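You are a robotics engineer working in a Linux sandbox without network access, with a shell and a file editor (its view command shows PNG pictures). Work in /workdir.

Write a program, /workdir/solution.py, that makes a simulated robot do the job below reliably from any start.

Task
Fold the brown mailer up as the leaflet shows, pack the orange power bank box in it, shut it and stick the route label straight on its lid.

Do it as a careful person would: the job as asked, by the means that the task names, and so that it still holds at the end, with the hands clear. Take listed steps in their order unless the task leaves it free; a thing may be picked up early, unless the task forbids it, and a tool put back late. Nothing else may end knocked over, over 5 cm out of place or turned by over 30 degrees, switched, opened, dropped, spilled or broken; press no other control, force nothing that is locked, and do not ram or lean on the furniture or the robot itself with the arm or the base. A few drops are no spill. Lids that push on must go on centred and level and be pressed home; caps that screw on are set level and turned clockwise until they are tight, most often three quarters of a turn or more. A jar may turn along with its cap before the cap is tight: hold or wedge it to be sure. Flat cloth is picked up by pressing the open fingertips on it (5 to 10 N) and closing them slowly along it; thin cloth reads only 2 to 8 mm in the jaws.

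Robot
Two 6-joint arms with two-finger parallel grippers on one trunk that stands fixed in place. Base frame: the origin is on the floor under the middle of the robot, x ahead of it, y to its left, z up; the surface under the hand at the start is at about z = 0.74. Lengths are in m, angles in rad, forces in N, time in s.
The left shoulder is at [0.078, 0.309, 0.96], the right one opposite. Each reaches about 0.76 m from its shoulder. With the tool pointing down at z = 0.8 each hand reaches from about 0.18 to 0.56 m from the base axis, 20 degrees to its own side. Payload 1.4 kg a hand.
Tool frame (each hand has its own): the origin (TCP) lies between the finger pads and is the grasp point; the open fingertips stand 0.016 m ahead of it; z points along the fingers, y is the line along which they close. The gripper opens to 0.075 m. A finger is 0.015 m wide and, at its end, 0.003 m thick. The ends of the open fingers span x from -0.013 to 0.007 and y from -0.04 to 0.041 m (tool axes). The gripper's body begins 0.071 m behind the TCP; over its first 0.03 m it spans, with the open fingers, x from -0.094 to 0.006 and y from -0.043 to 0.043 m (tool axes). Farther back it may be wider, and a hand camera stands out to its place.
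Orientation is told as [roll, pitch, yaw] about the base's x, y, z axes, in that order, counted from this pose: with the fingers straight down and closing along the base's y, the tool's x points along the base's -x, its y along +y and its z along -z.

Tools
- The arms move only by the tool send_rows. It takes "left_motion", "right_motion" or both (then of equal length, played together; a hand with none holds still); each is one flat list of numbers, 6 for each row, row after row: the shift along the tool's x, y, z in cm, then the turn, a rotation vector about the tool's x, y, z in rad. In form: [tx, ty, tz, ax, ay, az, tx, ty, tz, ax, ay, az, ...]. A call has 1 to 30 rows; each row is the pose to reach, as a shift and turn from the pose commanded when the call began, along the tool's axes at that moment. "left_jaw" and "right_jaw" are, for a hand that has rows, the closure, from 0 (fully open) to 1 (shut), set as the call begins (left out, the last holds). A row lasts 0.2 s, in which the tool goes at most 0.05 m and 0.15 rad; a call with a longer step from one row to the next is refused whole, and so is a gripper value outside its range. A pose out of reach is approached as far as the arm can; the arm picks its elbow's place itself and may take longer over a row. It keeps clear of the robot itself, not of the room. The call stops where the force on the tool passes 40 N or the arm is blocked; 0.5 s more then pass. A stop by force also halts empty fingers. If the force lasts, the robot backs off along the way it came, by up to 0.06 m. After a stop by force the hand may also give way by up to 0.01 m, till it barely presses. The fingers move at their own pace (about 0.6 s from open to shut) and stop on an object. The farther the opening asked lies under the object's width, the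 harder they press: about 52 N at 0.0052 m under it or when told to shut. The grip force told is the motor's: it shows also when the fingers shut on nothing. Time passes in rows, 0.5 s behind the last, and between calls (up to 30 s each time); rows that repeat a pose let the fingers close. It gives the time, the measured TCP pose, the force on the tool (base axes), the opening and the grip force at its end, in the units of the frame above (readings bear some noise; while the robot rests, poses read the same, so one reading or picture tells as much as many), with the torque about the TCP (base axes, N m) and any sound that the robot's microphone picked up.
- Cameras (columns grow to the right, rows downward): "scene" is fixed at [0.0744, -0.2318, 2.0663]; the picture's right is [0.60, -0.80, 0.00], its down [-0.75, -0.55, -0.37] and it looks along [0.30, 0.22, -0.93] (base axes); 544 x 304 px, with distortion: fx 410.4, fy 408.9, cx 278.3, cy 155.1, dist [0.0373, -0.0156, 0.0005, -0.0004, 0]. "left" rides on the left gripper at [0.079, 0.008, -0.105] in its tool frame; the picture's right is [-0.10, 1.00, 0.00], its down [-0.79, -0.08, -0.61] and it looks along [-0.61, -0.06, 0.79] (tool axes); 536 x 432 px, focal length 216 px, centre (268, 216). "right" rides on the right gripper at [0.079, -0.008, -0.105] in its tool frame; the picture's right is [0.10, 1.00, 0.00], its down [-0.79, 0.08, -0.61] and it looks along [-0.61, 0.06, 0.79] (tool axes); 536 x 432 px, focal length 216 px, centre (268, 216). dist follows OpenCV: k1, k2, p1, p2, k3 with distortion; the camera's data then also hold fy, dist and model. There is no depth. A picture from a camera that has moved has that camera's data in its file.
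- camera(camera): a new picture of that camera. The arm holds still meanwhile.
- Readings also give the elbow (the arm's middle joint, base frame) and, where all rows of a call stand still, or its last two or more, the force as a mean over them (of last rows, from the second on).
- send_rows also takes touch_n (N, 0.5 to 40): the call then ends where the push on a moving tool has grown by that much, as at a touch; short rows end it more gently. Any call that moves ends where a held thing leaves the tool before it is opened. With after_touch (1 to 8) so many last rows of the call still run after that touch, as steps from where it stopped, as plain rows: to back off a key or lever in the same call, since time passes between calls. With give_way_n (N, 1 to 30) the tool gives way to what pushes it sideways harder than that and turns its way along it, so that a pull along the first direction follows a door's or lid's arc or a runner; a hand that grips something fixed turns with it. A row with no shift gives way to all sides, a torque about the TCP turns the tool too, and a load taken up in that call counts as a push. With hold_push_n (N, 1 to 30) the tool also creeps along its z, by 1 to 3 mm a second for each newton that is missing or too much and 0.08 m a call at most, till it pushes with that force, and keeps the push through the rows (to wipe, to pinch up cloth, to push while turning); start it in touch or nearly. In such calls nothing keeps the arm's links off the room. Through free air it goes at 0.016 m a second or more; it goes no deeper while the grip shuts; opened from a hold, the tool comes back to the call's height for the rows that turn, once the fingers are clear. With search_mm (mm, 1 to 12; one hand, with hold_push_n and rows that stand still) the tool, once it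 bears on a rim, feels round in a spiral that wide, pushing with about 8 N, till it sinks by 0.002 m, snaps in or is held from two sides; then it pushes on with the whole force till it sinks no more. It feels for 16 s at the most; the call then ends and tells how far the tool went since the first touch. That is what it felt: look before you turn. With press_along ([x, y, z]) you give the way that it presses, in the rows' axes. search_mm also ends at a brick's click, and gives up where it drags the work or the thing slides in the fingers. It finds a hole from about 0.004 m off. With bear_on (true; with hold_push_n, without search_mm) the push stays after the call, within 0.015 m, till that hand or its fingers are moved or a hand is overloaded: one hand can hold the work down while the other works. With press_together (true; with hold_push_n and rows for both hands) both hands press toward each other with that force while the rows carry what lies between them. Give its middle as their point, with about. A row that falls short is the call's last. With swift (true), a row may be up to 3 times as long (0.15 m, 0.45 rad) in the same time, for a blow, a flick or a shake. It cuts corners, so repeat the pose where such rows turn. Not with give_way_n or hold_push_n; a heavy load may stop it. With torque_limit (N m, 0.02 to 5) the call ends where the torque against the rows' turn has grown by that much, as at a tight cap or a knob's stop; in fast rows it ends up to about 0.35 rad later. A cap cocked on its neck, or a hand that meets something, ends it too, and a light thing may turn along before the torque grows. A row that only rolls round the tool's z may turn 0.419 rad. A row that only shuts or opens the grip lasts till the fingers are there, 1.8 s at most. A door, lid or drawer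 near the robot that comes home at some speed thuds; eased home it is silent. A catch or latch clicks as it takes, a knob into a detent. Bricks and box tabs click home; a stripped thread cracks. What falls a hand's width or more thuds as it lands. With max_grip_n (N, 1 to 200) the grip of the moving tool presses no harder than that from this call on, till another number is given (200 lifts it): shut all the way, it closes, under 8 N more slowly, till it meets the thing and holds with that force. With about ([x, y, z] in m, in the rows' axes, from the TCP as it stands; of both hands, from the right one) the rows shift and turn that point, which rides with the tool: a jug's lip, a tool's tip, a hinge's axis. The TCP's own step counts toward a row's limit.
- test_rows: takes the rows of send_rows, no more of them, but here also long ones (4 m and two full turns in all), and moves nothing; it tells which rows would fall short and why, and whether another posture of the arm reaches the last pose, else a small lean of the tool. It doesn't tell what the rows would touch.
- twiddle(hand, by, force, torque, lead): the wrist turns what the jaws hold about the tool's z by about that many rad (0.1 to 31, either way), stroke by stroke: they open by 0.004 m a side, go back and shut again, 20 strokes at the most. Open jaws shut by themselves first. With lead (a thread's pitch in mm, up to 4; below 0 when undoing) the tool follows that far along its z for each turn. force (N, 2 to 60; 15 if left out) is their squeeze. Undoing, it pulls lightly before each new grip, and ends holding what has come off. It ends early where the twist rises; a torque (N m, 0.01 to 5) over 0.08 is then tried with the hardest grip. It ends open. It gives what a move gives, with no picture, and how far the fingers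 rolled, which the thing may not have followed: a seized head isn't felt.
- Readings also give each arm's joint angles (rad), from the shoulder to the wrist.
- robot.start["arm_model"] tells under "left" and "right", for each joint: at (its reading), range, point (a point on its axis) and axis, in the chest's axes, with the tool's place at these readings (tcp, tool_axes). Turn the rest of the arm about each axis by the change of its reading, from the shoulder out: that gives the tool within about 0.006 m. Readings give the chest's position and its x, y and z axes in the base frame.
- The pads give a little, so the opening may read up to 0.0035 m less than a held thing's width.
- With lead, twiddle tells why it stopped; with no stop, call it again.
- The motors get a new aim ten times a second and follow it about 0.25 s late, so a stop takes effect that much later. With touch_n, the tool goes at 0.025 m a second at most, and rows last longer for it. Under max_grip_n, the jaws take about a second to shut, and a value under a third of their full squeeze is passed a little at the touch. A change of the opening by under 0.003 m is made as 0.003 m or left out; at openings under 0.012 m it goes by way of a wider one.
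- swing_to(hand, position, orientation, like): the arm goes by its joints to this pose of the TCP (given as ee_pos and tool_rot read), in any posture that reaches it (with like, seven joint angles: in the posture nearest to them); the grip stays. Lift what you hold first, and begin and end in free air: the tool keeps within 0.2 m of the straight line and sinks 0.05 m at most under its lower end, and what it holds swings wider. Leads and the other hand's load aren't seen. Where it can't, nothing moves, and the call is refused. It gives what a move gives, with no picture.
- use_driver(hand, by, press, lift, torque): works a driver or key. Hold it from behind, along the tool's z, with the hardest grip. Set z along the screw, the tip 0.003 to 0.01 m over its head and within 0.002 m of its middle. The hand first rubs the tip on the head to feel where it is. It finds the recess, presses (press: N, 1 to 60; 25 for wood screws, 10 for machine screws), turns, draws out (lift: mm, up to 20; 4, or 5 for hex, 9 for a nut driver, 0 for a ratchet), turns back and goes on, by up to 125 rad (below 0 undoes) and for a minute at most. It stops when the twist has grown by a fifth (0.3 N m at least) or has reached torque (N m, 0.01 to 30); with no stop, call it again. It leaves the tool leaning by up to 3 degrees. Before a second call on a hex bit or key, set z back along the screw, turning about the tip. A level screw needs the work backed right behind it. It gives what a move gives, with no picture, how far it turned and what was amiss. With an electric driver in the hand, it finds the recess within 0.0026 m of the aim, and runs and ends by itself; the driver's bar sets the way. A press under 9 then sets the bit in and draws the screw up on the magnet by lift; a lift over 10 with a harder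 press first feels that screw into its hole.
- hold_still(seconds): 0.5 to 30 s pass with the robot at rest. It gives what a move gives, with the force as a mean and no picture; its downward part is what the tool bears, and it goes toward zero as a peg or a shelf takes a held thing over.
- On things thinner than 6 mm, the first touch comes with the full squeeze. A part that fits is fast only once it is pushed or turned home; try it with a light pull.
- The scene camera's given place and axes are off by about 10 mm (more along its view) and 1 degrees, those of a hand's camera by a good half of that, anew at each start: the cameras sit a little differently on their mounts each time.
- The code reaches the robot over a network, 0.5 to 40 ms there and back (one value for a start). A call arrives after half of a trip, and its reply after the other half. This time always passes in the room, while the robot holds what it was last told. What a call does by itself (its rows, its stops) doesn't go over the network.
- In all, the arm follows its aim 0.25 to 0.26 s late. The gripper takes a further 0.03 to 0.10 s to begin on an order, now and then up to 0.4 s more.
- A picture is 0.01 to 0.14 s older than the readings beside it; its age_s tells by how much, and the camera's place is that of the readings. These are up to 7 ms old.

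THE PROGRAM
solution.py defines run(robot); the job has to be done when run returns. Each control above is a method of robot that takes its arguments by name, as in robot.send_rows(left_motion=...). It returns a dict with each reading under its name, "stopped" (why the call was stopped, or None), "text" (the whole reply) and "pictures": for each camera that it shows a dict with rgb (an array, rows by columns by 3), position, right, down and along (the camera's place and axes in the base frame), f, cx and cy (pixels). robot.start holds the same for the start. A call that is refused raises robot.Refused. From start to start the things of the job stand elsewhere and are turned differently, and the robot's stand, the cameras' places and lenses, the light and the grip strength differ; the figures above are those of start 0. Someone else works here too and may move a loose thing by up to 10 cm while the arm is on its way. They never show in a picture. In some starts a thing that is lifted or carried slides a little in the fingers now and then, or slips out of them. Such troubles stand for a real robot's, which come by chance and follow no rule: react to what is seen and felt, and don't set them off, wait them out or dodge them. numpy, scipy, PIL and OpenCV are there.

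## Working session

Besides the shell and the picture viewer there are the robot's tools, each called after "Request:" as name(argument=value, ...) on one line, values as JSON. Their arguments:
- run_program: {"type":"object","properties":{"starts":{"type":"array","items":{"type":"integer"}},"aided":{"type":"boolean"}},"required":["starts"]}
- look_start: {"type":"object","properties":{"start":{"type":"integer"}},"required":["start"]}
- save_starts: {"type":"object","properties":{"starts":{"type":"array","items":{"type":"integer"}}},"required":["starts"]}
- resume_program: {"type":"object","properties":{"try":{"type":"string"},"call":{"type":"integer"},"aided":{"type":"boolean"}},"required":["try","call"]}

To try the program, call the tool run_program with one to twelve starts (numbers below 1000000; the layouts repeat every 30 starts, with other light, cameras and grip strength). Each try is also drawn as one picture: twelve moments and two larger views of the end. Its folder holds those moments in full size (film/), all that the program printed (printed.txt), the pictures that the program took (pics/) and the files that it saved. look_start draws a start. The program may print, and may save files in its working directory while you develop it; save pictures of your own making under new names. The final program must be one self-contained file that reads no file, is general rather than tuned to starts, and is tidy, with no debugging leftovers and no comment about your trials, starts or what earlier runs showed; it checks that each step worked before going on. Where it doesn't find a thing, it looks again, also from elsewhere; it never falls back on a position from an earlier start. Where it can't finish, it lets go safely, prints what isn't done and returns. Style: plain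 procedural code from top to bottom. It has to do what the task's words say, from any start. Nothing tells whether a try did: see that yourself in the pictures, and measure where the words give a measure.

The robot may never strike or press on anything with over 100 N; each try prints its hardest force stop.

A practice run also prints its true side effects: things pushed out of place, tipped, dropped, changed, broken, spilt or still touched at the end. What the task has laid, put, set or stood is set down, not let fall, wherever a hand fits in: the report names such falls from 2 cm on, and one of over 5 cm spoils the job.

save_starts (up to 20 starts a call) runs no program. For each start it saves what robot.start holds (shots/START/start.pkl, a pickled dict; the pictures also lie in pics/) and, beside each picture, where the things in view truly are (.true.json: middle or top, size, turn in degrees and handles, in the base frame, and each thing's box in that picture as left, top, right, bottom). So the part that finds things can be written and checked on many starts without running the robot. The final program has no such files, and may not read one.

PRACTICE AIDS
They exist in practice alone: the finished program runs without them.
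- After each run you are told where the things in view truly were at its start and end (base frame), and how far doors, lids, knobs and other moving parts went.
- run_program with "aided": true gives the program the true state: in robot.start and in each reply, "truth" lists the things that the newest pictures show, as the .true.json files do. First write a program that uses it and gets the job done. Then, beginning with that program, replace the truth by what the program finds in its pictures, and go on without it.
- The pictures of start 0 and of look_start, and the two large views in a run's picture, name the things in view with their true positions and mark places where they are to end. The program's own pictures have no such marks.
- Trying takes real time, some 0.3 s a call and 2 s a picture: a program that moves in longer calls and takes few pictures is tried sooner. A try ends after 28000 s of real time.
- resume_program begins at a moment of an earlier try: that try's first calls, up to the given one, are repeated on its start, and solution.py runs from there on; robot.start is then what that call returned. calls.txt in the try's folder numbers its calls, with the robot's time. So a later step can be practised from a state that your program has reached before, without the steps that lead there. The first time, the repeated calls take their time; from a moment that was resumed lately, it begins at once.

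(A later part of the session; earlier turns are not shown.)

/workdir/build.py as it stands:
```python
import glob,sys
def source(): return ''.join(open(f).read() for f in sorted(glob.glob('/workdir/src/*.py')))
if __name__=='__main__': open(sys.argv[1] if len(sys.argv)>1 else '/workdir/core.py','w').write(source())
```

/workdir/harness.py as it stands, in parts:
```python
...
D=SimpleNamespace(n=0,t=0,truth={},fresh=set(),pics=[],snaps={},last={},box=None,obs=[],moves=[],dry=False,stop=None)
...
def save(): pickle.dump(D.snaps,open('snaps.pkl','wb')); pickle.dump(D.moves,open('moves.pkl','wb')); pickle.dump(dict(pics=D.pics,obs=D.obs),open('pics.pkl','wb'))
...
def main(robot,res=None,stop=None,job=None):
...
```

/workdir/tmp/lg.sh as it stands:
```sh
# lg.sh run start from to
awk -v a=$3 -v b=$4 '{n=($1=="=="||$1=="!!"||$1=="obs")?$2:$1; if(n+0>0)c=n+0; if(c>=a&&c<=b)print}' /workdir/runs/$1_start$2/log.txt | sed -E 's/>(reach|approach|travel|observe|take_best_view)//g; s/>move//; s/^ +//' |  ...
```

```bash
cd /workdir; ls runs/119_start300 runs/119_start300/film; cat runs/119_start305/printed.txt; python - <<'E'
from PIL import Image
im=Image.open('runs/119_start300/film.png'); print(im.size)
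E
cat src/i_walls.py
```

```text
runs/119_start300:
calls.txt
film
film.png
pics
printed.txt
solution.py

runs/119_start300/film:
00_0s.png
01_134s.png
02_211s.png
03_386s.png
04_575s.png
05_643s.png
06_756s.png
07_820s.png
08_920s.png
09_985s.png
10_1007s.png
11_1097s.png
pinch_front went wrong: stopped in row 4 (right hand): the force on the tool passed its limit at 40 N (the readings are from after the stop); the commanded pose is now the measured one
carry_by_front went wrong: the front wall jams between the fingers
carry_by_front went wrong: the front wall jams between the fingers
pinch_front went wrong: the arm fell short of a pose
carry_by_front went wrong: the front wall jams between the fingers
Not done: the front and back walls are not up
(1280, 1000)
# ---------------------------------------------------------------- the front wall
# Folded card springs back, so each crease is bent well past its place and held there for a while.

def pinch_rooms(m, hand, **k):
    ways = [anchor_way(m, **k, tilt=tilt, gap=70, behind=10, press=17) for tilt in (0, 32)]
    return [ease(hand, ways, 70), headroom(55, **k), within_table(ways[0].p) - 5]


def plan_pinch(m, hand):
    return search(lambda **k: pinch_rooms(m, hand, **k), **GRIPS, lean=(-35, 0, 35))


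def pinch_front():
    """Raise the front wall a little off the table: the outer finger grips its edge and rolls it up about the inner."""
    hand, plan = best_hand(plan_pinch, S.mailer)
    k, rest = agreed(plan), S.mailer.folds['front']
    tilt, gap = np.clip(rest - 8, -2.3, 0), WALL + 6.3
    land(hand, k, tilt, 17)

    def pinching(rolled, press=17, **more):
        return anchor_way(S.mailer, **k, tilt=tilt + rolled, gap=gap - rolled / 15, behind=7.8, press=press, **more)

    move({hand: [pinching(0, toward_outer=0.2 * (tilt < 0))] * 2}, jaws={hand: WALL + 2.3}, max_grip_n=200)
    move({hand: [pinching(rolled) for rolled in (4, 10, 18, 25, 32)]}, 40)
    wait(5)
    above = anchor_way(S.mailer, **k, tilt=tilt + 22, gap=OPEN, behind=7.8, height=55)
    move({hand: [pinching(32, 4), above]}, jaws={hand: OPEN})
    observe({'front': (rest + 8, 8)}, 3, [hand])


def overfold_ways(m, along, side, lean):
    return [front_way(m, along, side, lean, angle, press=2) for angle in np.linspace(90, 142, 5)]


def plan_overfold(m, hand):
    return search(lambda **k: [ease(hand, seize_ways(m, **k) + overfold_ways(m, **k), 20), headroom(24, **k)],
                  **GRIPS, lean=(-35, 0, 35))


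def fold_front():
    hand, plan = best_hand(plan_overfold, S.mailer)
    k = agreed(plan)
    make_room(hand, overfold_ways(S.mailer, **k))
    seize(hand, k)
    move({hand: overfold_ways(S.mailer, **k)}, 60)
    wait(9)
    move({hand: [front_way(S.mailer, **k, angle=angle, press=1) for angle in np.linspace(142, 87, 5)]}, 60)
    let_go(hand)
    observe({'front': (84, 6)}, 4, [hand])


# ---------------------------------------------------------------- the back wall
# The mailer lies with its lid to the left. The left hand pushes the wall up while the right holds the base down.

def tilt_ways(m, **k):
    """Turning the front wall outward lifts the back of the blank off the table."""
    return [front_way(m, **k, angle=angle, press=1) for angle in (65, 46, 27, 45, 62)]


def straddle_ways(m, **k):
    return [anchor_way(m, **k, tilt=tilt, gap=OPEN, behind=42, height=height, press=press)
            for tilt, height, press in ((-10, 22, 0), (3, -3, 0), (3, 1.5, 11), (3, 3, 0), (3, 85, 0))]


def prop_ways(m, along, side, lean):
    """The shut fingers go down behind the front wall and pin the base; they lean out of the lid's way only then."""
    return placed(crease_frame(m, 'front'), [
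        way(along * Y - behind * X + height * Z, across(angle, side, lean), push=-press * Z)
        for behind, height, angle, press in
        ((42, 85, 80, 0), (42, 8, 80, 0), (32, 5, 56, 0), (31, -2, 56, 0), (31, 3, 56, 12))])


def creep_ways(m, along, side, lean_out, lean):
    """In under the lid, to just behind the back wall."""
    return placed(crease_frame(m, 'back'), [
        way(out * X - along * Y + height * Z, across(angle, side, mix(lean_out, lean, share)))
        for out, height, angle, share in ((245, 55, 32, 0), (195, 42, 22, 0), (130, 38, 15, 0.5), (35, 38, 10, 1))])


def plough_ways(m, angles, along, side, lean, **_):
    return placed(crease_frame(m, 'back'), [
        way(47 * ray(angle) + 4.5 * ray(angle - 90) - along * Y, across(10 + 0.42 * (angle - 60), side, lean),
            push=ray(angle + 90) * (angle - 50) / 17) for angle in angles])


def plan_tilt(m):
    return search(lambda **k: [ease('right', seize_ways(m, **k) + tilt_ways(m, **k), 5), headroom(58, **k),
                               ease('right', straddle_ways(m, **k), OPEN), within_table(straddle_ways(m, **k)[-1].p) - 10],
                  **GRIPS, lean=(-30, 0, 30))


def plan_prop(m):
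    return search(lambda **k: [ease('right', prop_ways(m, **k)), within_table(prop_ways(m, **k)[-1].p) - 10,
                               headroom(62, **k)], **GRIPS, lean=(-30, 0, 30))


def plan_plough(m, along):
    return search(lambda **k: [ease('left', creep_ways(m, along, **k) + plough_ways(m, (70, 110, 160), along, **k))],
                  side=[1, -1], lean_out=(-35, 0, 35), lean=(-30, 0, 30))


def raise_back():
    """Get the left fingertip behind the back wall, and bend the wall up far enough to stay clear of the table."""
    holder = agreed(plan_tilt(S.mailer))
    k = dict(agreed(plan_plough(S.mailer, holder['along'])), along=holder['along'])
    reach('left', creep_ways(S.mailer, **k), 0)
    seize('right', holder)
    S.unsure = {'front': 75, 'back': 15, 'lid': 0}
    move({'right': tilt_ways(S.mailer, **holder)[:3]}, 40)
    move({'left': creep_ways(S.mailer, **k)}, 80)
    move({'right': tilt_ways(S.mailer, **holder)[3:]}, 40)
    set_jaws('right', OPEN, 200)
    straddle = straddle_ways(S.mailer, **holder)
    bear_down('right', straddle[:3], 30)
    S.mailer, S.arm['left'].busy = moved(S.mailer, S.mailer.box @ pose(-12 * Y)), True
    observe({'back': (40, 10), 'lid': (0, 8), 'front': (70, 8)}, 10)
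    S.unsure['back'] = 45
    drive({'left': plough_ways(S.mailer, (60, 80, 95, 106), **k)}, 15)
    wait(7)
    move({'left': plough_ways(S.mailer, (80, 60), **k) + creep_ways(S.mailer, **k)[:1:-1]}, 80)
    move({'right': straddle[3:]})
    S.arm['left'].busy = S.arm['right'].busy = False
    observe({'back': (50, 8), 'lid': (0, 6), 'front': (72, 6)}, 4, ['right'])


def fold_back():
    holder = agreed(plan_prop(S.mailer))
    k = dict(agreed(plan_plough(S.mailer, holder['along'])), along=holder['along'])
    reach('left', creep_ways(S.mailer, **k)[2:], 0)
    props = approach('right', lambda m: prop_ways(m, **holder), 0)
    S.unsure = {'front': 68, 'back': 90, 'lid': -20, 'back ear+': -35, 'back ear-': -35}
    bear_down('right', props, 50)
    move({'left': creep_ways(S.mailer, **k)[3:] + plough_ways(S.mailer, [70], **k)}, 70)
    drive({'left': plough_ways(S.mailer, (84, 98, 113, 128, 142, 154), **k)}, 27)
    for _ in range(5):
        drive({'left': plough_ways(S.mailer, [163], **k)}, 42)
        wait(2)
    ways = plough_ways(S.mailer, (142, 128, 113, 98, 84), **k)
    move({'left': ways[:3] + [shifted(ways[3]), shifted(ways[4]), shifted(ways[4], 20 * Z, 50)]}, 70)
    move({'right': [props[2], shifted(props[2], back=50), shifted(props[2], 45 * Z, 50)]})
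    observe({'back': (90, 8), 'lid': (-20, 10), 'front': (68, 7), 'back ear+': (-35, 15), 'back ear-': (-35, 15)}, 4, HANDS)


def station_for_walls():
    planners = [plan_prop, lambda m: plan_plough(m, plan_prop(m).options['along'])]
    if S.mailer.folds['back'] < 35:
        planners += [plan_tilt, lambda m: best_hand(plan_overfold, folded(m, {'front': 50}))[1]]
    return station(folded(S.mailer, {'front': 80}), np.array([410, 60, 0]), planners)


def work_on_walls():
    folds = S.mailer.folds
    if folds['front'] < 23 or folds['front'] < 30 and S.failed_step == carry_by_front:
        needed = 16 - 3 * max(0, S.tries[shove_blank] - 2) - 8 * (folds['front'] > 12)
        return attempt(shove_blank if best_hand(plan_pinch, S.mailer)[1].room < needed else pinch_front)
    goal = station_for_walls()
    if folds['front'] < 38 or goal is not S.mailer.box:
        return attempt(carry_by_front, goal)
    if folds['front'] < (74 if folds['back'] < 35 else 58):
        return attempt(fold_front)
    attempt(raise_back if folds['back'] < 35 else fold_back)
```

View /workdir/runs/119_start305/film.png

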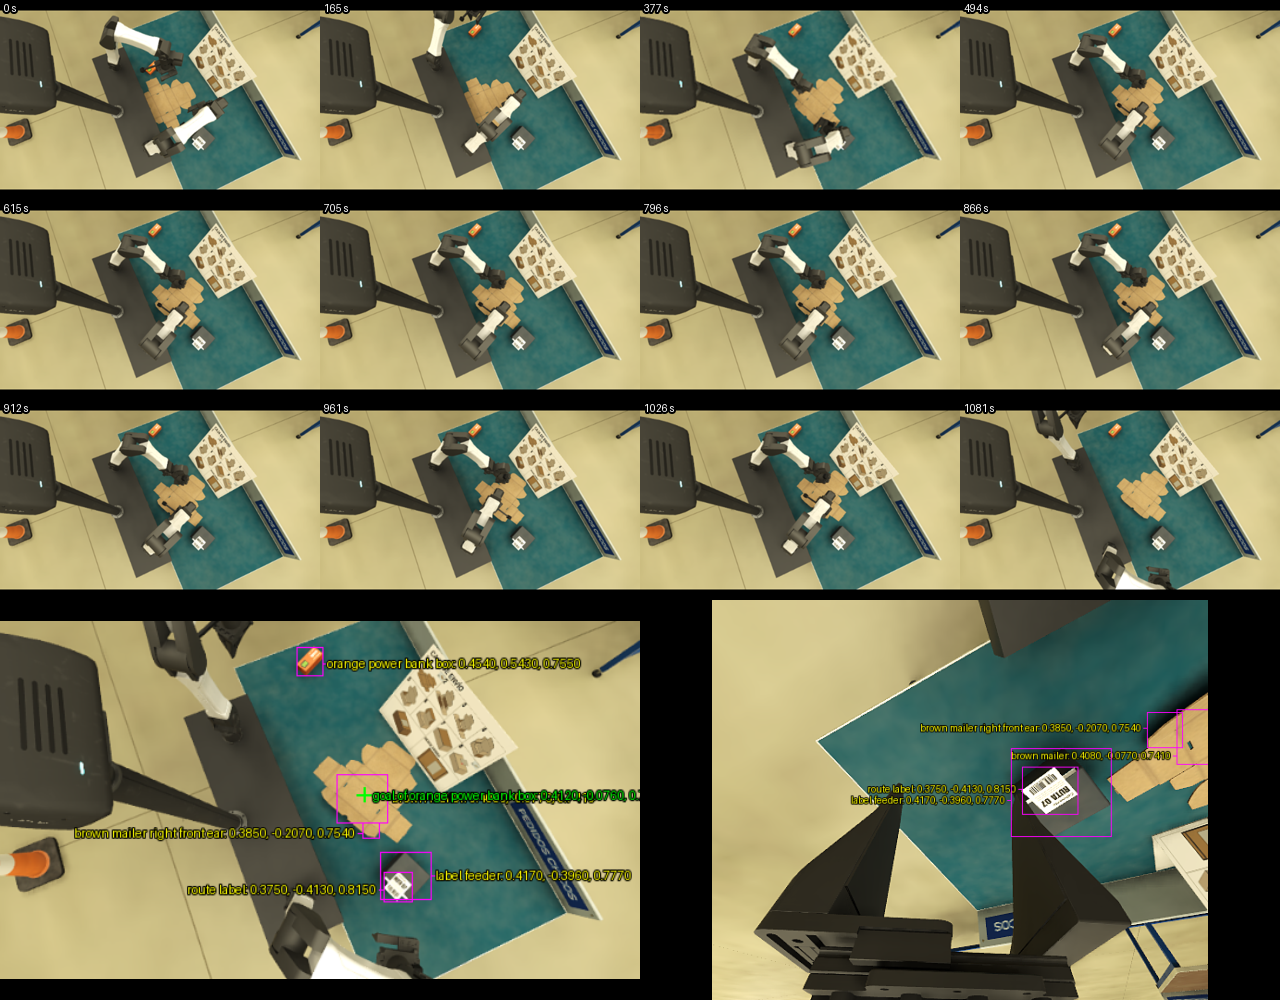

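```bash
cd /workdir; python - <<'E'
from PIL import Image
ims=[]
for s in (300,302,308,309,311,314,319,321,328):
    im=Image.open(f'runs/119_start{s}/film.png').convert('RGB')
    ims.append(im.crop((0,600,640,1000)))
W=Image.new('RGB',(1920,1200))
for i,im in enumerate(ims): W.paste(im,(640*(i%3),400*(i//3)))
W.save('tmp/a.png')
E
head -c 1500 runs/119_start305/calls.txt; echo; wc -l runs/119_start305/calls.txt; ls runs/119_start305/pics | wc -l
```

```text
1 3.7 s send_rows
2 4.5 s swing_to
3 7.3 s send_rows
4 8.0 s swing_to
5 8.1 s camera
6 8.1 s camera
7 8.3 s camera
8 8.5 s camera
9 10.7 s camera
10 17.6 s send_rows
11 20.3 s send_rows
12 21.3 s hold_still
13 21.4 s camera
14 25.3 s send_rows
15 26.4 s hold_still
16 26.4 s camera
17 31.1 s send_rows
18 32.1 s hold_still
19 32.1 s camera
20 35.6 s send_rows
21 36.6 s hold_still
22 36.7 s camera
23 40.6 s send_rows
24 41.6 s hold_still
25 41.7 s camera
26 45.7 s send_rows
27 46.7 s hold_still
28 46.8 s camera
29 49.9 s send_rows
30 50.9 s hold_still
31 50.9 s camera
32 55.2 s send_rows
33 56.2 s hold_still
34 56.2 s camera
35 60.1 s send_rows
36 61.1 s hold_still
37 61.1 s camera
38 64.5 s send_rows
39 65.5 s hold_still
40 65.5 s camera
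41 71.8 s send_rows
42 78.4 s send_rows
43 79.6 s send_rows
44 80.6 s hold_still
45 80.6 s camera
46 83.3 s send_rows
47 84.3 s hold_still
48 84.4 s camera
49 88.0 s send_rows
50 89.1 s hold_still
51 89.1 s camera
52 94.6 s send_rows
53 95.7 s hold_still
54 95.7 s camera
55 100.0 s send_rows
56 101.0 s hold_still
57 101.0 s camera
58 105.0 s send_rows
59 106.0 s hold_still
60 106.0 s camera
61 112.4 s send_rows
62 113.4 s hold_still
63 113.4 s camera
64 116.9 s send_rows
65 118.0 s hold_still
66 118.0 s camera
67 120.7 s send_rows
68 121.7 s hold_still
69 121.7 s camera
70 127.4 s send_rows
71 128.4 s hold_still
72 128.5 s camera
73 133.4 s send_rows
74 133.4 s camera
75 137.6 s camera
76 137.7 s camera
77 137.9 s camera
78 138.1 s camera
79 13
682 runs/119_start305/calls.txt
498
```

View /workdir/tmp/a.png

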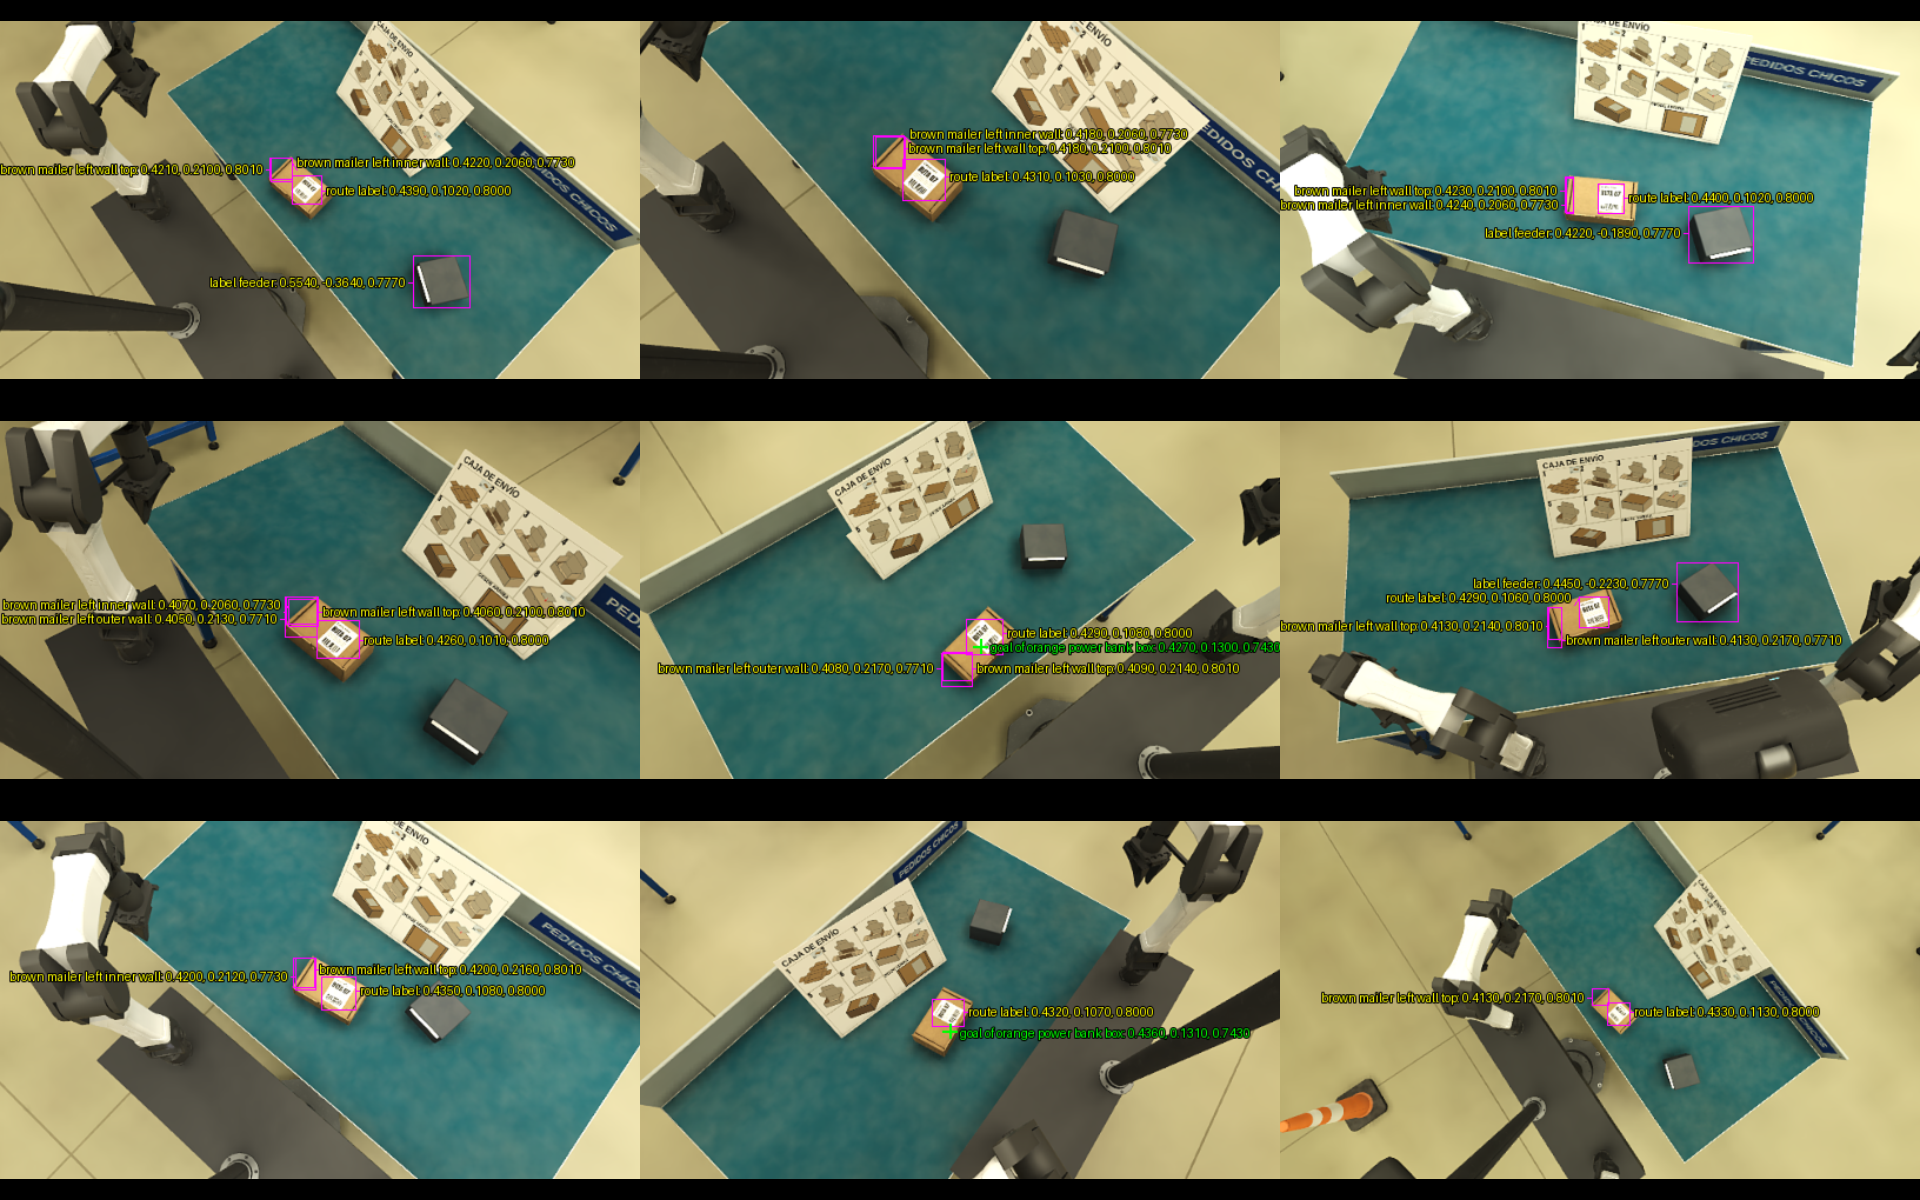

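```bash
cd /workdir; cat tmp/stub_full.py; grep -n "def main" -A45 harness.py; python - <<'E'
import re
L=[l.split() for l in open('runs/119_start305/calls.txt')]
s=''.join({'send_rows':'m','swing_to':'S','camera':'c','hold_still':'w'}.get(l[-1],'?') for l in L)
for i in range(73,len(s),100): print(i,L[i][1],s[i:i+100])
E
```

```text
import sys
sys.path.insert(0,'/workdir')
import harness
def run(robot): harness.main(robot)
109:def main(robot,res=None,stop=None,job=None):
110-    install(); D.stop=stop; spy=Spy(robot)
111-    try:
112-        if not res: core.run(spy)
113-        else:
114-            d=pickle.load(open(f'/workdir/runs/{res[0]}/snaps.pkl','rb'))[res[1]]; D.n=res[1]; now=dict(D.truth); D.truth={**d['truth'],**now}
115-            st=pickle.load(open('/workdir/shots/%d/start.pkl'%(int(res[0].split('start')[1])%30),'rb'))
116-            S.label_taken=None; S.rock=0; S.label_off=False; vars(S).update(d['S']); S.robot=spy; S.last_step=S.failed_step=None; S.tries=collections.Counter(); S.clicks=0
117-            if 'gains' not in d['S']: S.gains=gains_of(res[0])
118-            for h in HANDS: vars(S.arm[h]).setdefault('mishaps',np.zeros((0,6))); vars(S.arm[h]).setdefault('parking',np.array([-.9,.05,1.74,1.36,1.57,-.36]))
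119-            for h in HANDS:
120-                if hasattr(S.arm[h],'lens'): S.arm[h].lens.rgb=np.zeros(S.arm[h].lens.rgb,np.float32)
121-                else: S.arm[h].lens=view_of(st['pictures'][h],h,S.arm[h].mount)
122-            if 'fixed' not in d['S']:
123-                S.fixed={}
124-                for mk,v in S.locked.items():
125-                    if v: note_locked(mk)
126-                if S.mailer.folds['lid']>77: S.fixed|={'lid': 90.5, 'tuck': 88, 'wing+': 90, 'wing-': 90}
127-                S.mailer=folded(S.mailer,S.fixed)
128-            old={h:S.arm[h].read for h in HANDS}; take_readings(robot.start); log('resumed: joints differ %.0f'%(max(np.abs(old[h]-S.arm[h].read).max() for h in HANDS)*1e3),errors())
129-            try: (job or core.do_job)(); print('Done.')
130-            except Failed as e: _print('Not done:',e)
131-    except Stop: snap(); log('== stop',D.n,'t=%.0f cpu=%.0f'%(D.t,time.process_time()))
132-    finally:
133-        snap(); save(); log('end',D.n,'t=%.0f cpu=%.0f'%(D.t,time.process_time()))
134-        os.system('cp /workdir/core.py .')
73 133.4 ccccccccmcmcmmwmmmmmcmccmccmmccmccmcccmmmmmmwmmcccmcccmmmmmmwmmcccmcccmmmmmmwmmcccmcccmmmmmmwmmcccmc
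173 302.2 ccmmmmmwmmcccmcccmmmmmwmmcccmcccmmmmmwmmcccmcccmmmmmmwmmcccmcccmmmmmmwmmcccmcccmmmmmmmmmmScccmmSmccm
273 468.6 cccmmmmmmwmmcccmcccmmmmmwmmcccmcccmmmmmwmmcccmcccmmmmmmwmmcccmcccmmmmmwmmcccmcccmmmmmmwmmcccmcccmmmm
373 621.6 mmwmmcccmcccmmmmmmwmmcccmcccmmmmmwmmcccmcccmmmmmwmmcccmcccmmmmmmwmmcccmcccmmmmmwmmcccmcccmmmmmmwmmcc
473 769.6 cmcccmmmmmmwmmcccmcccmmmmmmwmmcccmcccmmmmmmwmmcccmcccmmmmmmmmmmmmmmmmmmcccmmmccmcccmmmmmwmmcccmcccmm
573 915.5 mmmmmmmmmmmmmmmmcccmmmccmmcccmmmmmmmmmmmmmcccmmmSmccmcccmmmmmmmmmmmmmmmmmmmmmScccmmSmccmcccmmmmmmwmm
673 1069.5 cccmmmmmm
```

```bash
cd /workdir; cat > solution.py <<'E'
import sys
sys.path.insert(0,'/workdir')
import harness
def run(robot): harness.main(robot,stop=290)
E
python build.py
```

```text
(no output)
```

Request:
run_program(starts=[305], aided=true)

```text
start 305: the program crashed; ended at 136 s after 81 calls; force stops 0; side effects: none; picture: runs/120_start305/film.png
truly, at the start (base frame, m): brown mailer middle [0.264, -0.049, 0.741], turned -88.0 degrees; orange power bank box middle [0.305, 0.244, 0.755], turned -157.0 degrees; brown mailer inside top [0.268, -0.049, 0.743], turned -88.0 degrees; route label middle [0.375, -0.413, 0.815], turned -69.0 degrees; brown mailer left back ear middle [0.34, 0.061, 0.741], turned to 0.0 degrees (shut 90.0, open 0.0); brown mailer left wall top middle [0.259, 0.102, 0.741], turned to -0.0 degrees (shut 90.0, open 0.0); brown mailer left outer wall middle [0.26, 0.069, 0.741], turned to -0.0 degrees (shut 90.0, open 0.0); brown mailer left inner wall middle [0.258, 0.134, 0.741], turned to -0.0 degrees (shut 90.0, open 0.0); brown mailer right back ear middle [0.347, -0.154, 0.741], turned to 0.0 degrees (shut 90.0, open 0.0); brown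 mailer right inner wall middle [0.27, -0.232, 0.741], turned to -0.0 degrees (shut 90.0, open 0.0); brown mailer right lid wing middle [0.428, -0.142, 0.741], turned to 0.0 degrees (shut 90.0, open 0.0); brown mailer right wall top middle [0.269, -0.2, 0.741], turned to -0.0 degrees (shut 90.0, open 0.0); label feeder middle [0.417, -0.396, 0.777], turned -69.0 degrees; brown mailer left lid wing middle [0.421, 0.054, 0.741], turned to 0.0 degrees (shut 90.0, open 0.0); brown mailer right outer wall middle [0.268, -0.167, 0.741], turned to -0.0 degrees (shut 90.0, open 0.0); brown mailer left front ear middle [0.181, 0.056, 0.741], turned to -0.0 degrees (shut 90.0, open 0.0)
truly, at the end (base frame, m): brown mailer middle [0.264, -0.049, 0.741], turned -88.0 degrees; orange power bank box middle [0.305, 0.244, 0.755], turned -157.0 degrees; brown mailer inside top [0.268, -0.049, 0.743], turned -88.0 degrees; route label middle [0.375, -0.413, 0.815], turned -69.0 degrees; label feeder middle [0.417, -0.396, 0.777], turned -69.0 degrees; brown mailer right inner wall middle [0.27, -0.232, 0.741], turned to -0.0 degrees (shut 90.0, open 0.0); brown mailer right wall top middle [0.269, -0.2, 0.741], turned to -0.0 degrees (shut 90.0, open 0.0); brown mailer right outer wall middle [0.268, -0.167, 0.741], turned to -0.0 degrees (shut 90.0, open 0.0); brown mailer right front ear middle [0.188, -0.159, 0.741], turned to -0.0 degrees (shut 90.0, open 0.0); brown mailer right back ear middle [0.347, -0.154, 0.741], turned to 0.0 degrees (shut 90.0, open 0.0)
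truly, parts that move: brown mailer left back ear turns from 90 (shut) to 0 (open) degrees: 0 at the start, 0 to 0 on the way, 0 at the end; brown mailer left wall top turns from 90 (shut) to 0 (open) degrees: -0 at the start, -0 to -0 on the way, -0 at the end; brown mailer left outer wall turns from 90 (shut) to 0 (open) degrees: -0 at the start, -0 to -0 on the way, -0 at the end; brown mailer left inner wall turns from 90 (shut) to 0 (open) degrees: -0 at the start, -0 to -0 on the way, -0 at the end; brown mailer right back ear turns from 90 (shut) to 0 (open) degrees: 0 at the start, 0 to 0 on the way, 0 at the end; brown mailer right inner wall turns from 90 (shut) to 0 (open) degrees: -0 at the start, -0 to -0 on the way, -0 at the end; brown mailer right lid wing turns from 90 (shut) to 0 (open) degrees: 0 at the start, 0 to 0 on the way, 0 at the end; brown mailer right wall top turns from 90 (shut) to 0 (open) degrees: -0 at the start, -0 to -0 on the way, -0 at the end
Traceback (most recent call last):
  File "solution.py", line 4, in run
    def run(robot): harness.main(robot,stop=290)
                    ~~~~~~~~~~~~^^^^^^^^^^^^^^^^
  File "/workdir/harness.py", line 112, in main
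    if not res: core.run(spy)
                ~~~~~~~~^^^^^
  File "/workdir/core.py", line 3052, in run
    do_job()
    ~~~~~~^^
  File "/workdir/core.py", line 3041, in do_job
    fold_walls()
    ~~~~~~~~~~^^
  File "/workdir/core.py", line 3017, in fold_walls
    until(bank_is_clear, lambda: attempt(park_bank), 5, 'the power bank box is in the way')
    ~~~~~^^^^^^^^^^^^^^^^^^^^^^^^^^^^^^^^^^^^^^^^^^^^^^^^^^^^^^^^^^^^^^^^^^^^^^^^^^^^^^^^^^
  File "/workdir/core.py", line 3011, in until
    work()
    ~~~~^^
  File "/workdir/core.py", line 3017, in <lambda>
    until(bank_is_clear, lambda: attempt(park_bank), 5, 'the power bank box is in the way')
                                 ~~~~~~~^^^^^^^^^^^
  File "/workdir/harness.py", line 70, in g
    if D.stop and D.stop(step.__name__,a): raise Stop()
                  ~~~~~~^^^^^^^^^^^^^^^^^
TypeError: 'int' object is not callable
```

```bash
cd /workdir; bash tmp/lg.sh 120 305 74 290 170
```

```text
(no output)
```

```bash
cd /workdir; cat > solution.py <<'E'
import sys
sys.path.insert(0,'/workdir')
import harness
def run(robot): harness.main(robot,stop=lambda name,a: harness.D.n>270 or name=='raise_back')
E
```

```text
(no output)
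```

Request:
run_program(starts=[305], aided=true)

```text
start 305: the program ran to its end; ended at 421 s after 240 calls; force stops 1, the hardest at 40 N; side effects: none; picture: runs/121_start305/film.png
truly, at the start (base frame, m): brown mailer middle [0.264, -0.049, 0.741], turned -88.0 degrees; orange power bank box middle [0.305, 0.244, 0.755], turned -157.0 degrees; brown mailer inside top [0.268, -0.049, 0.743], turned -88.0 degrees; route label middle [0.375, -0.413, 0.815], turned -69.0 degrees; brown mailer left back ear middle [0.34, 0.061, 0.741], turned to 0.0 degrees (shut 90.0, open 0.0); brown mailer left wall top middle [0.259, 0.102, 0.741], turned to -0.0 degrees (shut 90.0, open 0.0); brown mailer left outer wall middle [0.26, 0.069, 0.741], turned to -0.0 degrees (shut 90.0, open 0.0); brown mailer left inner wall middle [0.258, 0.134, 0.741], turned to -0.0 degrees (shut 90.0, open 0.0); brown mailer right back ear middle [0.347, -0.154, 0.741], turned to 0.0 degrees (shut 90.0, open 0.0); brown mailer right inner wall middle [0.27, -0.232, 0.741], turned to -0.0 degrees (shut 90.0, open 0.0); brown mailer right lid wing middle [0.428, -0.142, 0.741], turned to 0.0 degrees (shut 90.0, open 0.0); brown mailer right wall top middle [0.269, -0.2, 0.741], turned to -0.0 degrees (shut 90.0, open 0.0); label feeder middle [0.417, -0.396, 0.777], turned -69.0 degrees; brown mailer left lid wing middle [0.421, 0.054, 0.741], turned to 0.0 degrees (shut 90.0, open 0.0); brown mailer right outer wall middle [0.268, -0.167, 0.741], turned to -0.0 degrees (shut 90.0, open 0.0); brown mailer left front ear middle [0.181, 0.056, 0.741], turned to -0.0 degrees (shut 90.0, open 0.0)
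truly, at the end (base frame, m): brown mailer middle [0.401, 0.07, 0.742], turned 0.0 degrees; orange power bank box middle [0.453, 0.545, 0.755], turned -156.0 degrees; brown mailer inside top [0.401, 0.074, 0.743], turned 0.0 degrees; route label middle [0.375, -0.413, 0.815], turned -69.0 degrees; brown mailer left front ear middle [0.294, 0.014, 0.769], turned to -1.2 degrees (shut 90.0, open 0.0); brown mailer front wall middle [0.401, 0.015, 0.77], turned to 83.3 degrees (shut 90.0, open 0.0); brown mailer left outer wall middle [0.283, 0.069, 0.742], turned to 0.4 degrees (shut 90.0, open 0.0); brown mailer left wall top middle [0.25, 0.069, 0.742], turned to 0.0 degrees (shut 90.0, open 0.0); brown mailer left inner wall middle [0.218, 0.069, 0.742], turned to -0.0 degrees (shut 90.0, open 0.0); brown mailer left back ear middle [0.293, 0.149, 0.742], turned to 1.0 degrees (shut 90.0, open 0.0); brown mailer back wall middle [0.4, 0.151, 0.742], turned to -0.0 degrees (shut 90.0, open 0.0); brown mailer right outer wall middle [0.519, 0.07, 0.742], turned to 0.0 degrees (shut 90.0, open 0.0); brown mailer left lid wing middle [0.302, 0.23, 0.742], turned to 0.6 degrees (shut 90.0, open 0.0); brown mailer right back ear middle [0.508, 0.15, 0.742], turned to 0.1 degrees (shut 90.0, open 0.0); brown mailer lid middle [0.4, 0.23, 0.742], turned to 0.1 degrees (shut 90.0, open 0.0); brown mailer right wall top middle [0.552, 0.071, 0.742], turned to -0.0 degrees (shut 90.0, open 0.0)
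truly, parts that move: brown mailer left back ear turns from 90 (shut) to 0 (open) degrees: 0 at the start, 0 to 1 on the way, 1 at the end; brown mailer left wall top turns from 90 (shut) to 0 (open) degrees: -0 at the start, -0 to -0 on the way, 0 at the end; brown mailer left outer wall turns from 90 (shut) to 0 (open) degrees: -0 at the start, -0 to 0.9 on the way, 0.4 at the end; brown mailer left inner wall turns from 90 (shut) to 0 (open) degrees: -0 at the start, -0 to -0 on the way, -0 at the end; brown mailer right back ear turns from 90 (shut) to 0 (open) degrees: 0 at the start, 0 to 0.1 on the way, 0.1 at the end; brown mailer right inner wall turns from 90 (shut) to 0 (open) degrees: -0 at the start, -0 to -0 on the way, 0 at the end; brown mailer right lid wing turns from 90 (shut) to 0 (open) degrees: 0 at the start, 0 to 0 on the way, 0 at the end; brown mailer right wall top turns from 90 (shut) to 0 (open) degrees: -0 at the start, -0.1 to -0 on the way, -0 at the end
168 pinch_front went wrong: stopped in row 4 (right hand): the force on the tool passed its limit at 40 N (the readings are from after the stop); the commanded pose is now the measured one
```

```bash
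cd /workdir; bash tmp/lg.sh 121 305 95 290 150
```

```text
95 fold_walls:3018>shove_blank r(117,116,39)e(-6,-1,-1)g0/36 
obs 97 sr err(-0,-0,-0) fr0/0
98 fold_walls:3018>shove_blank r(107,134,40)e(2,-1,0)g0/37 box(-16,36,19)
obs 100 sr err(1,0,-0) fr-0/0
== 100 shove_blank at (299,-33,-69) t=168 cpu=25
101 fold_walls:3018>shove_blank r(193,-67,40)e(-5,-1,0)g0/36 
obs 103 sr err(1,0,-0) fr-0/0
104 fold_walls:3018>shove_blank r(188,-44,41)e(3,0,1)g0/37 box(-3,40,16)
obs 106 sr err(-0,0,-1) fr0/0
== 106 pinch_front at (335,-14,-54) t=180 cpu=28
plan 26 along=28 side=-1 lean=-1
107 fold_walls:3018>pinch_front>land r(27,-83,35)e(-0,-1,0)g75/0 
obs 109 sr err(-1,1,-1) fr0/0
110 fold_walls:3018>pinch_front>land r(27,-85,7)e(-3,-2,-2)g75/0 
111 fold_walls:3018>pinch_front>land>settle r(27,-78,9)e(2,1,0)g75/0 
112 fold_walls:3018>pinch_front>land>settle r(27,-79,10)e(2,1,1)g75/0 
113 fold_walls:3018>pinch_front>land r(24,-84,2)e(-6,-1,0)g75/0 L4:10 
114 fold_walls:3018>pinch_front r(25,-78,2)e(-3,-0,1)g64/9 L4:10 
115 fold_walls:3018>pinch_front r(26,-73,19)e(-3,-1,-2)g61/0 L3:12 fr=10
116 fold_walls:3018>pinch_front>wait 
117 fold_walls:3018>pinch_front r(27,-79,74)e(-1,-1,4)g75/0 
118 fold_walls:3018>pinch_front r(34,-64,73)e(-1,-0,-1)g75/0 
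obs 120 sr err(0,0,-0) fr10/11
== 120 pinch_front at (335,-15,-53) t=204 cpu=29
plan 26 along=28 side=-1 lean=-1
121 fold_walls:3018>pinch_front>land r(28,-83,43)e(-1,-1,0)g75/0 
obs 123 sr err(-1,0,-1) fr10/10
124 fold_walls:3018>pinch_front>land r(26,-87,9)e(-4,-3,-1)g75/0 
125 fold_walls:3018>pinch_front>land>settle r(28,-79,10)e(2,0,-0)g75/0 
126 fold_walls:3018>pinch_front>land>settle r(27,-80,10)e(1,0,-0)g75/0 
127 fold_walls:3018>pinch_front>land r(22,-84,3)e(-7,1,0)g75/0 F(-1,-1,24) L4:10 
128 fold_walls:3018>pinch_front r(24,-78,3)e(-2,0,0)g64/8 F(-5,-3,23) L4:10 
129 fold_walls:3018>pinch_front r(26,-72,20)e(-2,-1,-1)g62/0 L3:12 fr=41
130 fold_walls:3018>pinch_front>wait fr=17
131 fold_walls:3018>pinch_front r(26,-78,74)e(1,1,3)g75/0 
132 fold_walls:3018>pinch_front r(-9,-104,108)e(-0,-0,-0)g75/0 
obs 134 sr err(-1,-0,-0) fr17/17
== 134 pinch_front at (335,-15,-53) t=229 cpu=30
plan 26 along=28 side=-1 lean=-1
135 fold_walls:3018>pinch_front>land r(26,-81,46)e(1,2,-0)g75/0 
obs 137 sr err(-1,0,-0) fr17/17
138 fold_walls:3018>pinch_front>land r(25,-86,9)e(-5,-1,-1)g75/0 
139 fold_walls:3018>pinch_front>land>settle r(25,-83,9)e(-2,0,-2)g75/0 
140 fold_walls:3018>pinch_front>land r(22,-84,3)e(-6,0,0)g75/0 F(0,1,22) L4:11 
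141 fold_walls:3018>pinch_front r(24,-78,3)e(-3,1,-0)g62/2 F(-5,-2,22) L4:10 
142 fold_walls:3018>pinch_front r(26,-72,20)e(-3,0,-1)g62/0 L3:12 fr=43
143 fold_walls:3018>pinch_front>wait 
144 fold_walls:3018>pinch_front r(26,-80,76)e(-1,-0,4)g75/0 fr=20
145 fold_walls:3018>pinch_front r(-8,-103,111)e(-0,-2,-0)g75/0 
obs 147 sr err(-1,-0,-0) fr20/20
== 147 pinch_front at (336,-15,-53) t=252 cpu=31
plan 26 along=28 side=-1 lean=-1
148 fold_walls:3018>pinch_front>land r(27,-81,48)e(1,1,-0)g75/0 
obs 150 sr err(-1,0,-0) fr20/20
151 fold_walls:3018>pinch_front>land r(26,-87,10)e(-6,-3,-1)g75/0 
152 fold_walls:3018>pinch_front>land>settle r(26,-83,9)e(-2,-0,-2)g75/0 
153 fold_walls:3018>pinch_front>land>settle r(26,-81,10)e(-1,0,-0)g75/0 
154 fold_walls:3018>pinch_front>land r(24,-84,3)e(-6,-1,0)g75/0 L4:11 
155 fold_walls:3018>pinch_front r(25,-78,3)e(-2,1,0)g62/0 F(-4,-4,22) L4:10 
156 fold_walls:3018>pinch_front r(26,-72,20)e(-2,-1,-1)g62/0 L3:12 fr=41
157 fold_walls:3018>pinch_front>wait fr=40
158 fold_walls:3018>pinch_front r(27,-80,75)e(-1,-1,3)g75/0 fr=20
159 fold_walls:3018>pinch_front r(-8,-103,112)e(-1,-2,0)g75/0 
obs 161 sr err(-1,-0,-0) fr20/20
== 161 pinch_front at (336,-14,-53) t=275 cpu=32
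plan 25 along=28 side=-1 lean=0
162 fold_walls:3018>pinch_front>land r(27,-83,48)e(-0,-0,0)g75/0 
obs 164 sr err(-1,0,-0) fr20/20
165 fold_walls:3018>pinch_front>land r(26,-87,9)e(-5,-3,-2)g75/0 
166 fold_walls:3018>pinch_front>land>settle r(26,-84,7)e(-3,-1,-3)g75/0 
167 fold_walls:3018>pinch_front>land>settle r(26,-83,9)e(-2,-1,-2)g75/0 
168 fold_walls:3018>pinch_front>land r(24,-77,7)e(-0,3,4)g74/0 L1:11  stopped in row 4 (right hand): the force on the tool passed its limit at 40 N (t
!! 168 pinch_front went wrong: stopped in row 4 (right hand): the force on the tool passed its limit at 40 N (the readings are from after the stop); t
169 fold_walls:3018>with_both_hands>back_off l(-384,438,113)e(-1,1,-1)g62/0 
170 fold_walls:3018>with_both_hands>back_off>set_jaws l(-383,438,113)e(-1,1,-1)g75/0 box(0,2,0)
171 fold_walls:3018>with_both_hands>back_off r(25,-85,3)e(-1,1,1)g75/0 
172 fold_walls:3018>with_both_hands>back_off>set_jaws r(25,-85,3)e(-1,1,1)g75/0 
173 fold_walls:3018>with_both_hands>back_off r(27,-80,60)e(3,2,-0)g75/0 
174 fold_walls:3018>take_stock l(-56,141,48)e(-1,-1,-1)g75/0 
175 fold_walls:3018>take_stock>command_anew 
obs 178 slr err(-0,-1,-0) fr20/20
179 fold_walls:3018>with_both_hands>park l(-508,182,233)e(1,0,-2)g75/0 
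180 fold_walls:3018>with_both_hands>park r(310,-397,236)e(-2,-1,2)g75/0 
181 fold_walls:3018>with_both_hands>park>command_anew 
182 fold_walls:3018>take_stock l(-35,109,73)e(-2,-2,1)g75/0 
obs 184 sl err(-0,-1,-0) fr20/20
== 184 pinch_front at (336,-14,-53) t=309 cpu=36
plan 26 along=28 side=-1 lean=6
185 fold_walls:3018>pinch_front>land l(28,-84,50)e(-0,-1,2)g75/0 
obs 187 sl err(0,-0,-0) fr20/20
188 fold_walls:3018>pinch_front>land l(26,-82,10)e(-2,1,-0)g75/0 
189 fold_walls:3018>pinch_front>land>settle l(28,-82,10)e(-0,-1,-1)g75/0 
190 fold_walls:3018>pinch_front>land l(28,-80,7)e(-0,-1,4)g75/0 F(-0,-2,24) L1:13 
191 fold_walls:3018>pinch_front l(28,-74,5)e(2,0,2)g62/1 
192 fold_walls:3018>pinch_front l(30,-68,23)e(3,-2,1)g62/0 L1:11 fr=48
193 fold_walls:3018>pinch_front>wait 
194 fold_walls:3018>pinch_front l(33,-78,74)e(3,-4,2)g74/0 fr=24
195 fold_walls:3018>pinch_front l(-3,-51,79)e(0,1,-0)g74/0 
obs 197 sl err(-0,0,-0) fr24/25
== 197 carry_by_front (390,60,0) at (336,-14,-53) t=333 cpu=38
198 fold_walls:3018>carry_by_front>gather>land>make_room>park l(-508,182,234)e(0,0,-1)g74/0 
199 fold_walls:3018>carry_by_front>gather>land r(23,-86,50)e(-6,1,-2)g75/0 
obs 201 sr err(-1,1,-0) fr24/25
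202 fold_walls:3018>carry_by_front>gather>land r(24,-86,10)e(-6,-1,-1)g75/0 
203 fold_walls:3018>carry_by_front>gather>land>settle r(24,-82,10)e(-2,1,-1)g75/0 
204 fold_walls:3018>carry_by_front>gather>land r(23,-84,4)e(-6,-0,1)g75/0 
205 fold_walls:3018>carry_by_front>gather r(25,-86,4)e(-11,-6,1)g74/0 F(-8,-8,19) 
206 fold_walls:3018>carry_by_front>gather>set_jaws r(25,-79,3)e(-6,-2,0)g60/0 
207 fold_walls:3018>carry_by_front>gather r(25,-78,4)e(-6,-3,1)g60/0 
208 fold_walls:3018>carry_by_front>gather>set_jaws r(24,-78,3)e(-5,-2,0)g57/11 
209 fold_walls:3018>carry_by_front>gather r(24,-79,3)e(-7,-4,0)g57/11 
210 fold_walls:3018>carry_by_front>gather>set_jaws r(25,-80,4)e(-7,-4,1)g51/15 
211 fold_walls:3018>carry_by_front>gather r(25,-80,4)e(-10,-6,1)g51/16 fr=27
212 fold_walls:3018>carry_by_front>gather>set_jaws r(25,-81,8)e(-8,-5,5)g42/20 L3:10 fr=35 box(0,4,0)
213 fold_walls:3018>carry_by_front>gather r(25,-81,9)e(-16,-11,6)g42/20 F(-9,-7,22) L3:13 
214 fold_walls:3018>carry_by_front>gather>set_jaws r(27,-60,2)e(10,4,-1)g17/2 fr=72 box(1,9,0)
215 fold_walls:3018>carry_by_front>gather r(29,-60,6)e(6,-0,1)g17/2 fr=70 ba=2 tilt2
216 fold_walls:3018>carry_by_front>gather>grasp>set_jaws r(27,-53,8)e(7,3,4)g2/27 fr=84 box(-1,-4,0) tilt4
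217 fold_walls:3018>carry_by_front>gather>grasp>wait tilt4
218 fold_walls:3018>carry_by_front>carry r(27,-51,5)e(3,6,1)g2/27 fr=86 box(-29,86,52)
219 fold_walls:3018>carry_by_front>wait 
220 fold_walls:3018>carry_by_front>set_jaws r(26,-80,2)e(4,-10,-3)g74/0 fr=49 ba=-0 box(-1,12,2)
221 fold_walls:3018>carry_by_front r(24,-81,78)e(1,3,1)g75/0 
222 fold_walls:3018>carry_by_front r(13,-117,88)e(1,2,0)g75/0 
obs 224 sr err(-0,-1,-1) 
== 224 fold_front at (394,77,0) t=382 cpu=41
plan 25 along=-28 side=-1 lean=26
225 fold_walls:3018>fold_front>make_room>park r(-202,-568,236)e(-7,6,1)g75/0 
226 fold_walls:3018>fold_front>seize l(-32,-95,65)e(-2,-2,-2)g45/0 
obs 228 sl err(0,-1,-1) 
229 fold_walls:3018>fold_front>seize l(-30,-73,28)e(-2,2,-1)g45/0 
230 fold_walls:3018>fold_front>seize>grasp>set_jaws l(-28,-68,35)e(4,6,6)g3/26 fr=64 box(5,-2,-1)
231 fold_walls:3018>fold_front>seize>grasp>wait 
232 fold_walls:3018>fold_front l(-29,-21,27)e(3,2,3)g3/27 fr=139 fe+=-3 fe-=-3
233 fold_walls:3018>fold_front>wait fe+=-9 fe-=-9
234 fold_walls:3018>fold_front l(-28,-53,41)e(5,-9,3)g3/26 fr=89 fe+=-1 fe-=-1 box(1,-8,0)
235 fold_walls:3018>fold_front>let_go l(-30,-53,39)e(4,-7,2)g3/26 
236 fold_walls:3018>fold_front>let_go>set_jaws l(-29,-52,39)e(5,-6,2)g30/0 fr=83
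237 fold_walls:3018>fold_front>let_go l(-54,-51,83)e(2,-2,1)g30/0 
238 fold_walls:3018>fold_front l(-60,-46,103)e(1,1,0)g30/0 
obs 240 sl err(-0,-1,0) 
== stop 240 t=421 cpu=43
end 240 t=421 cpu=43
```

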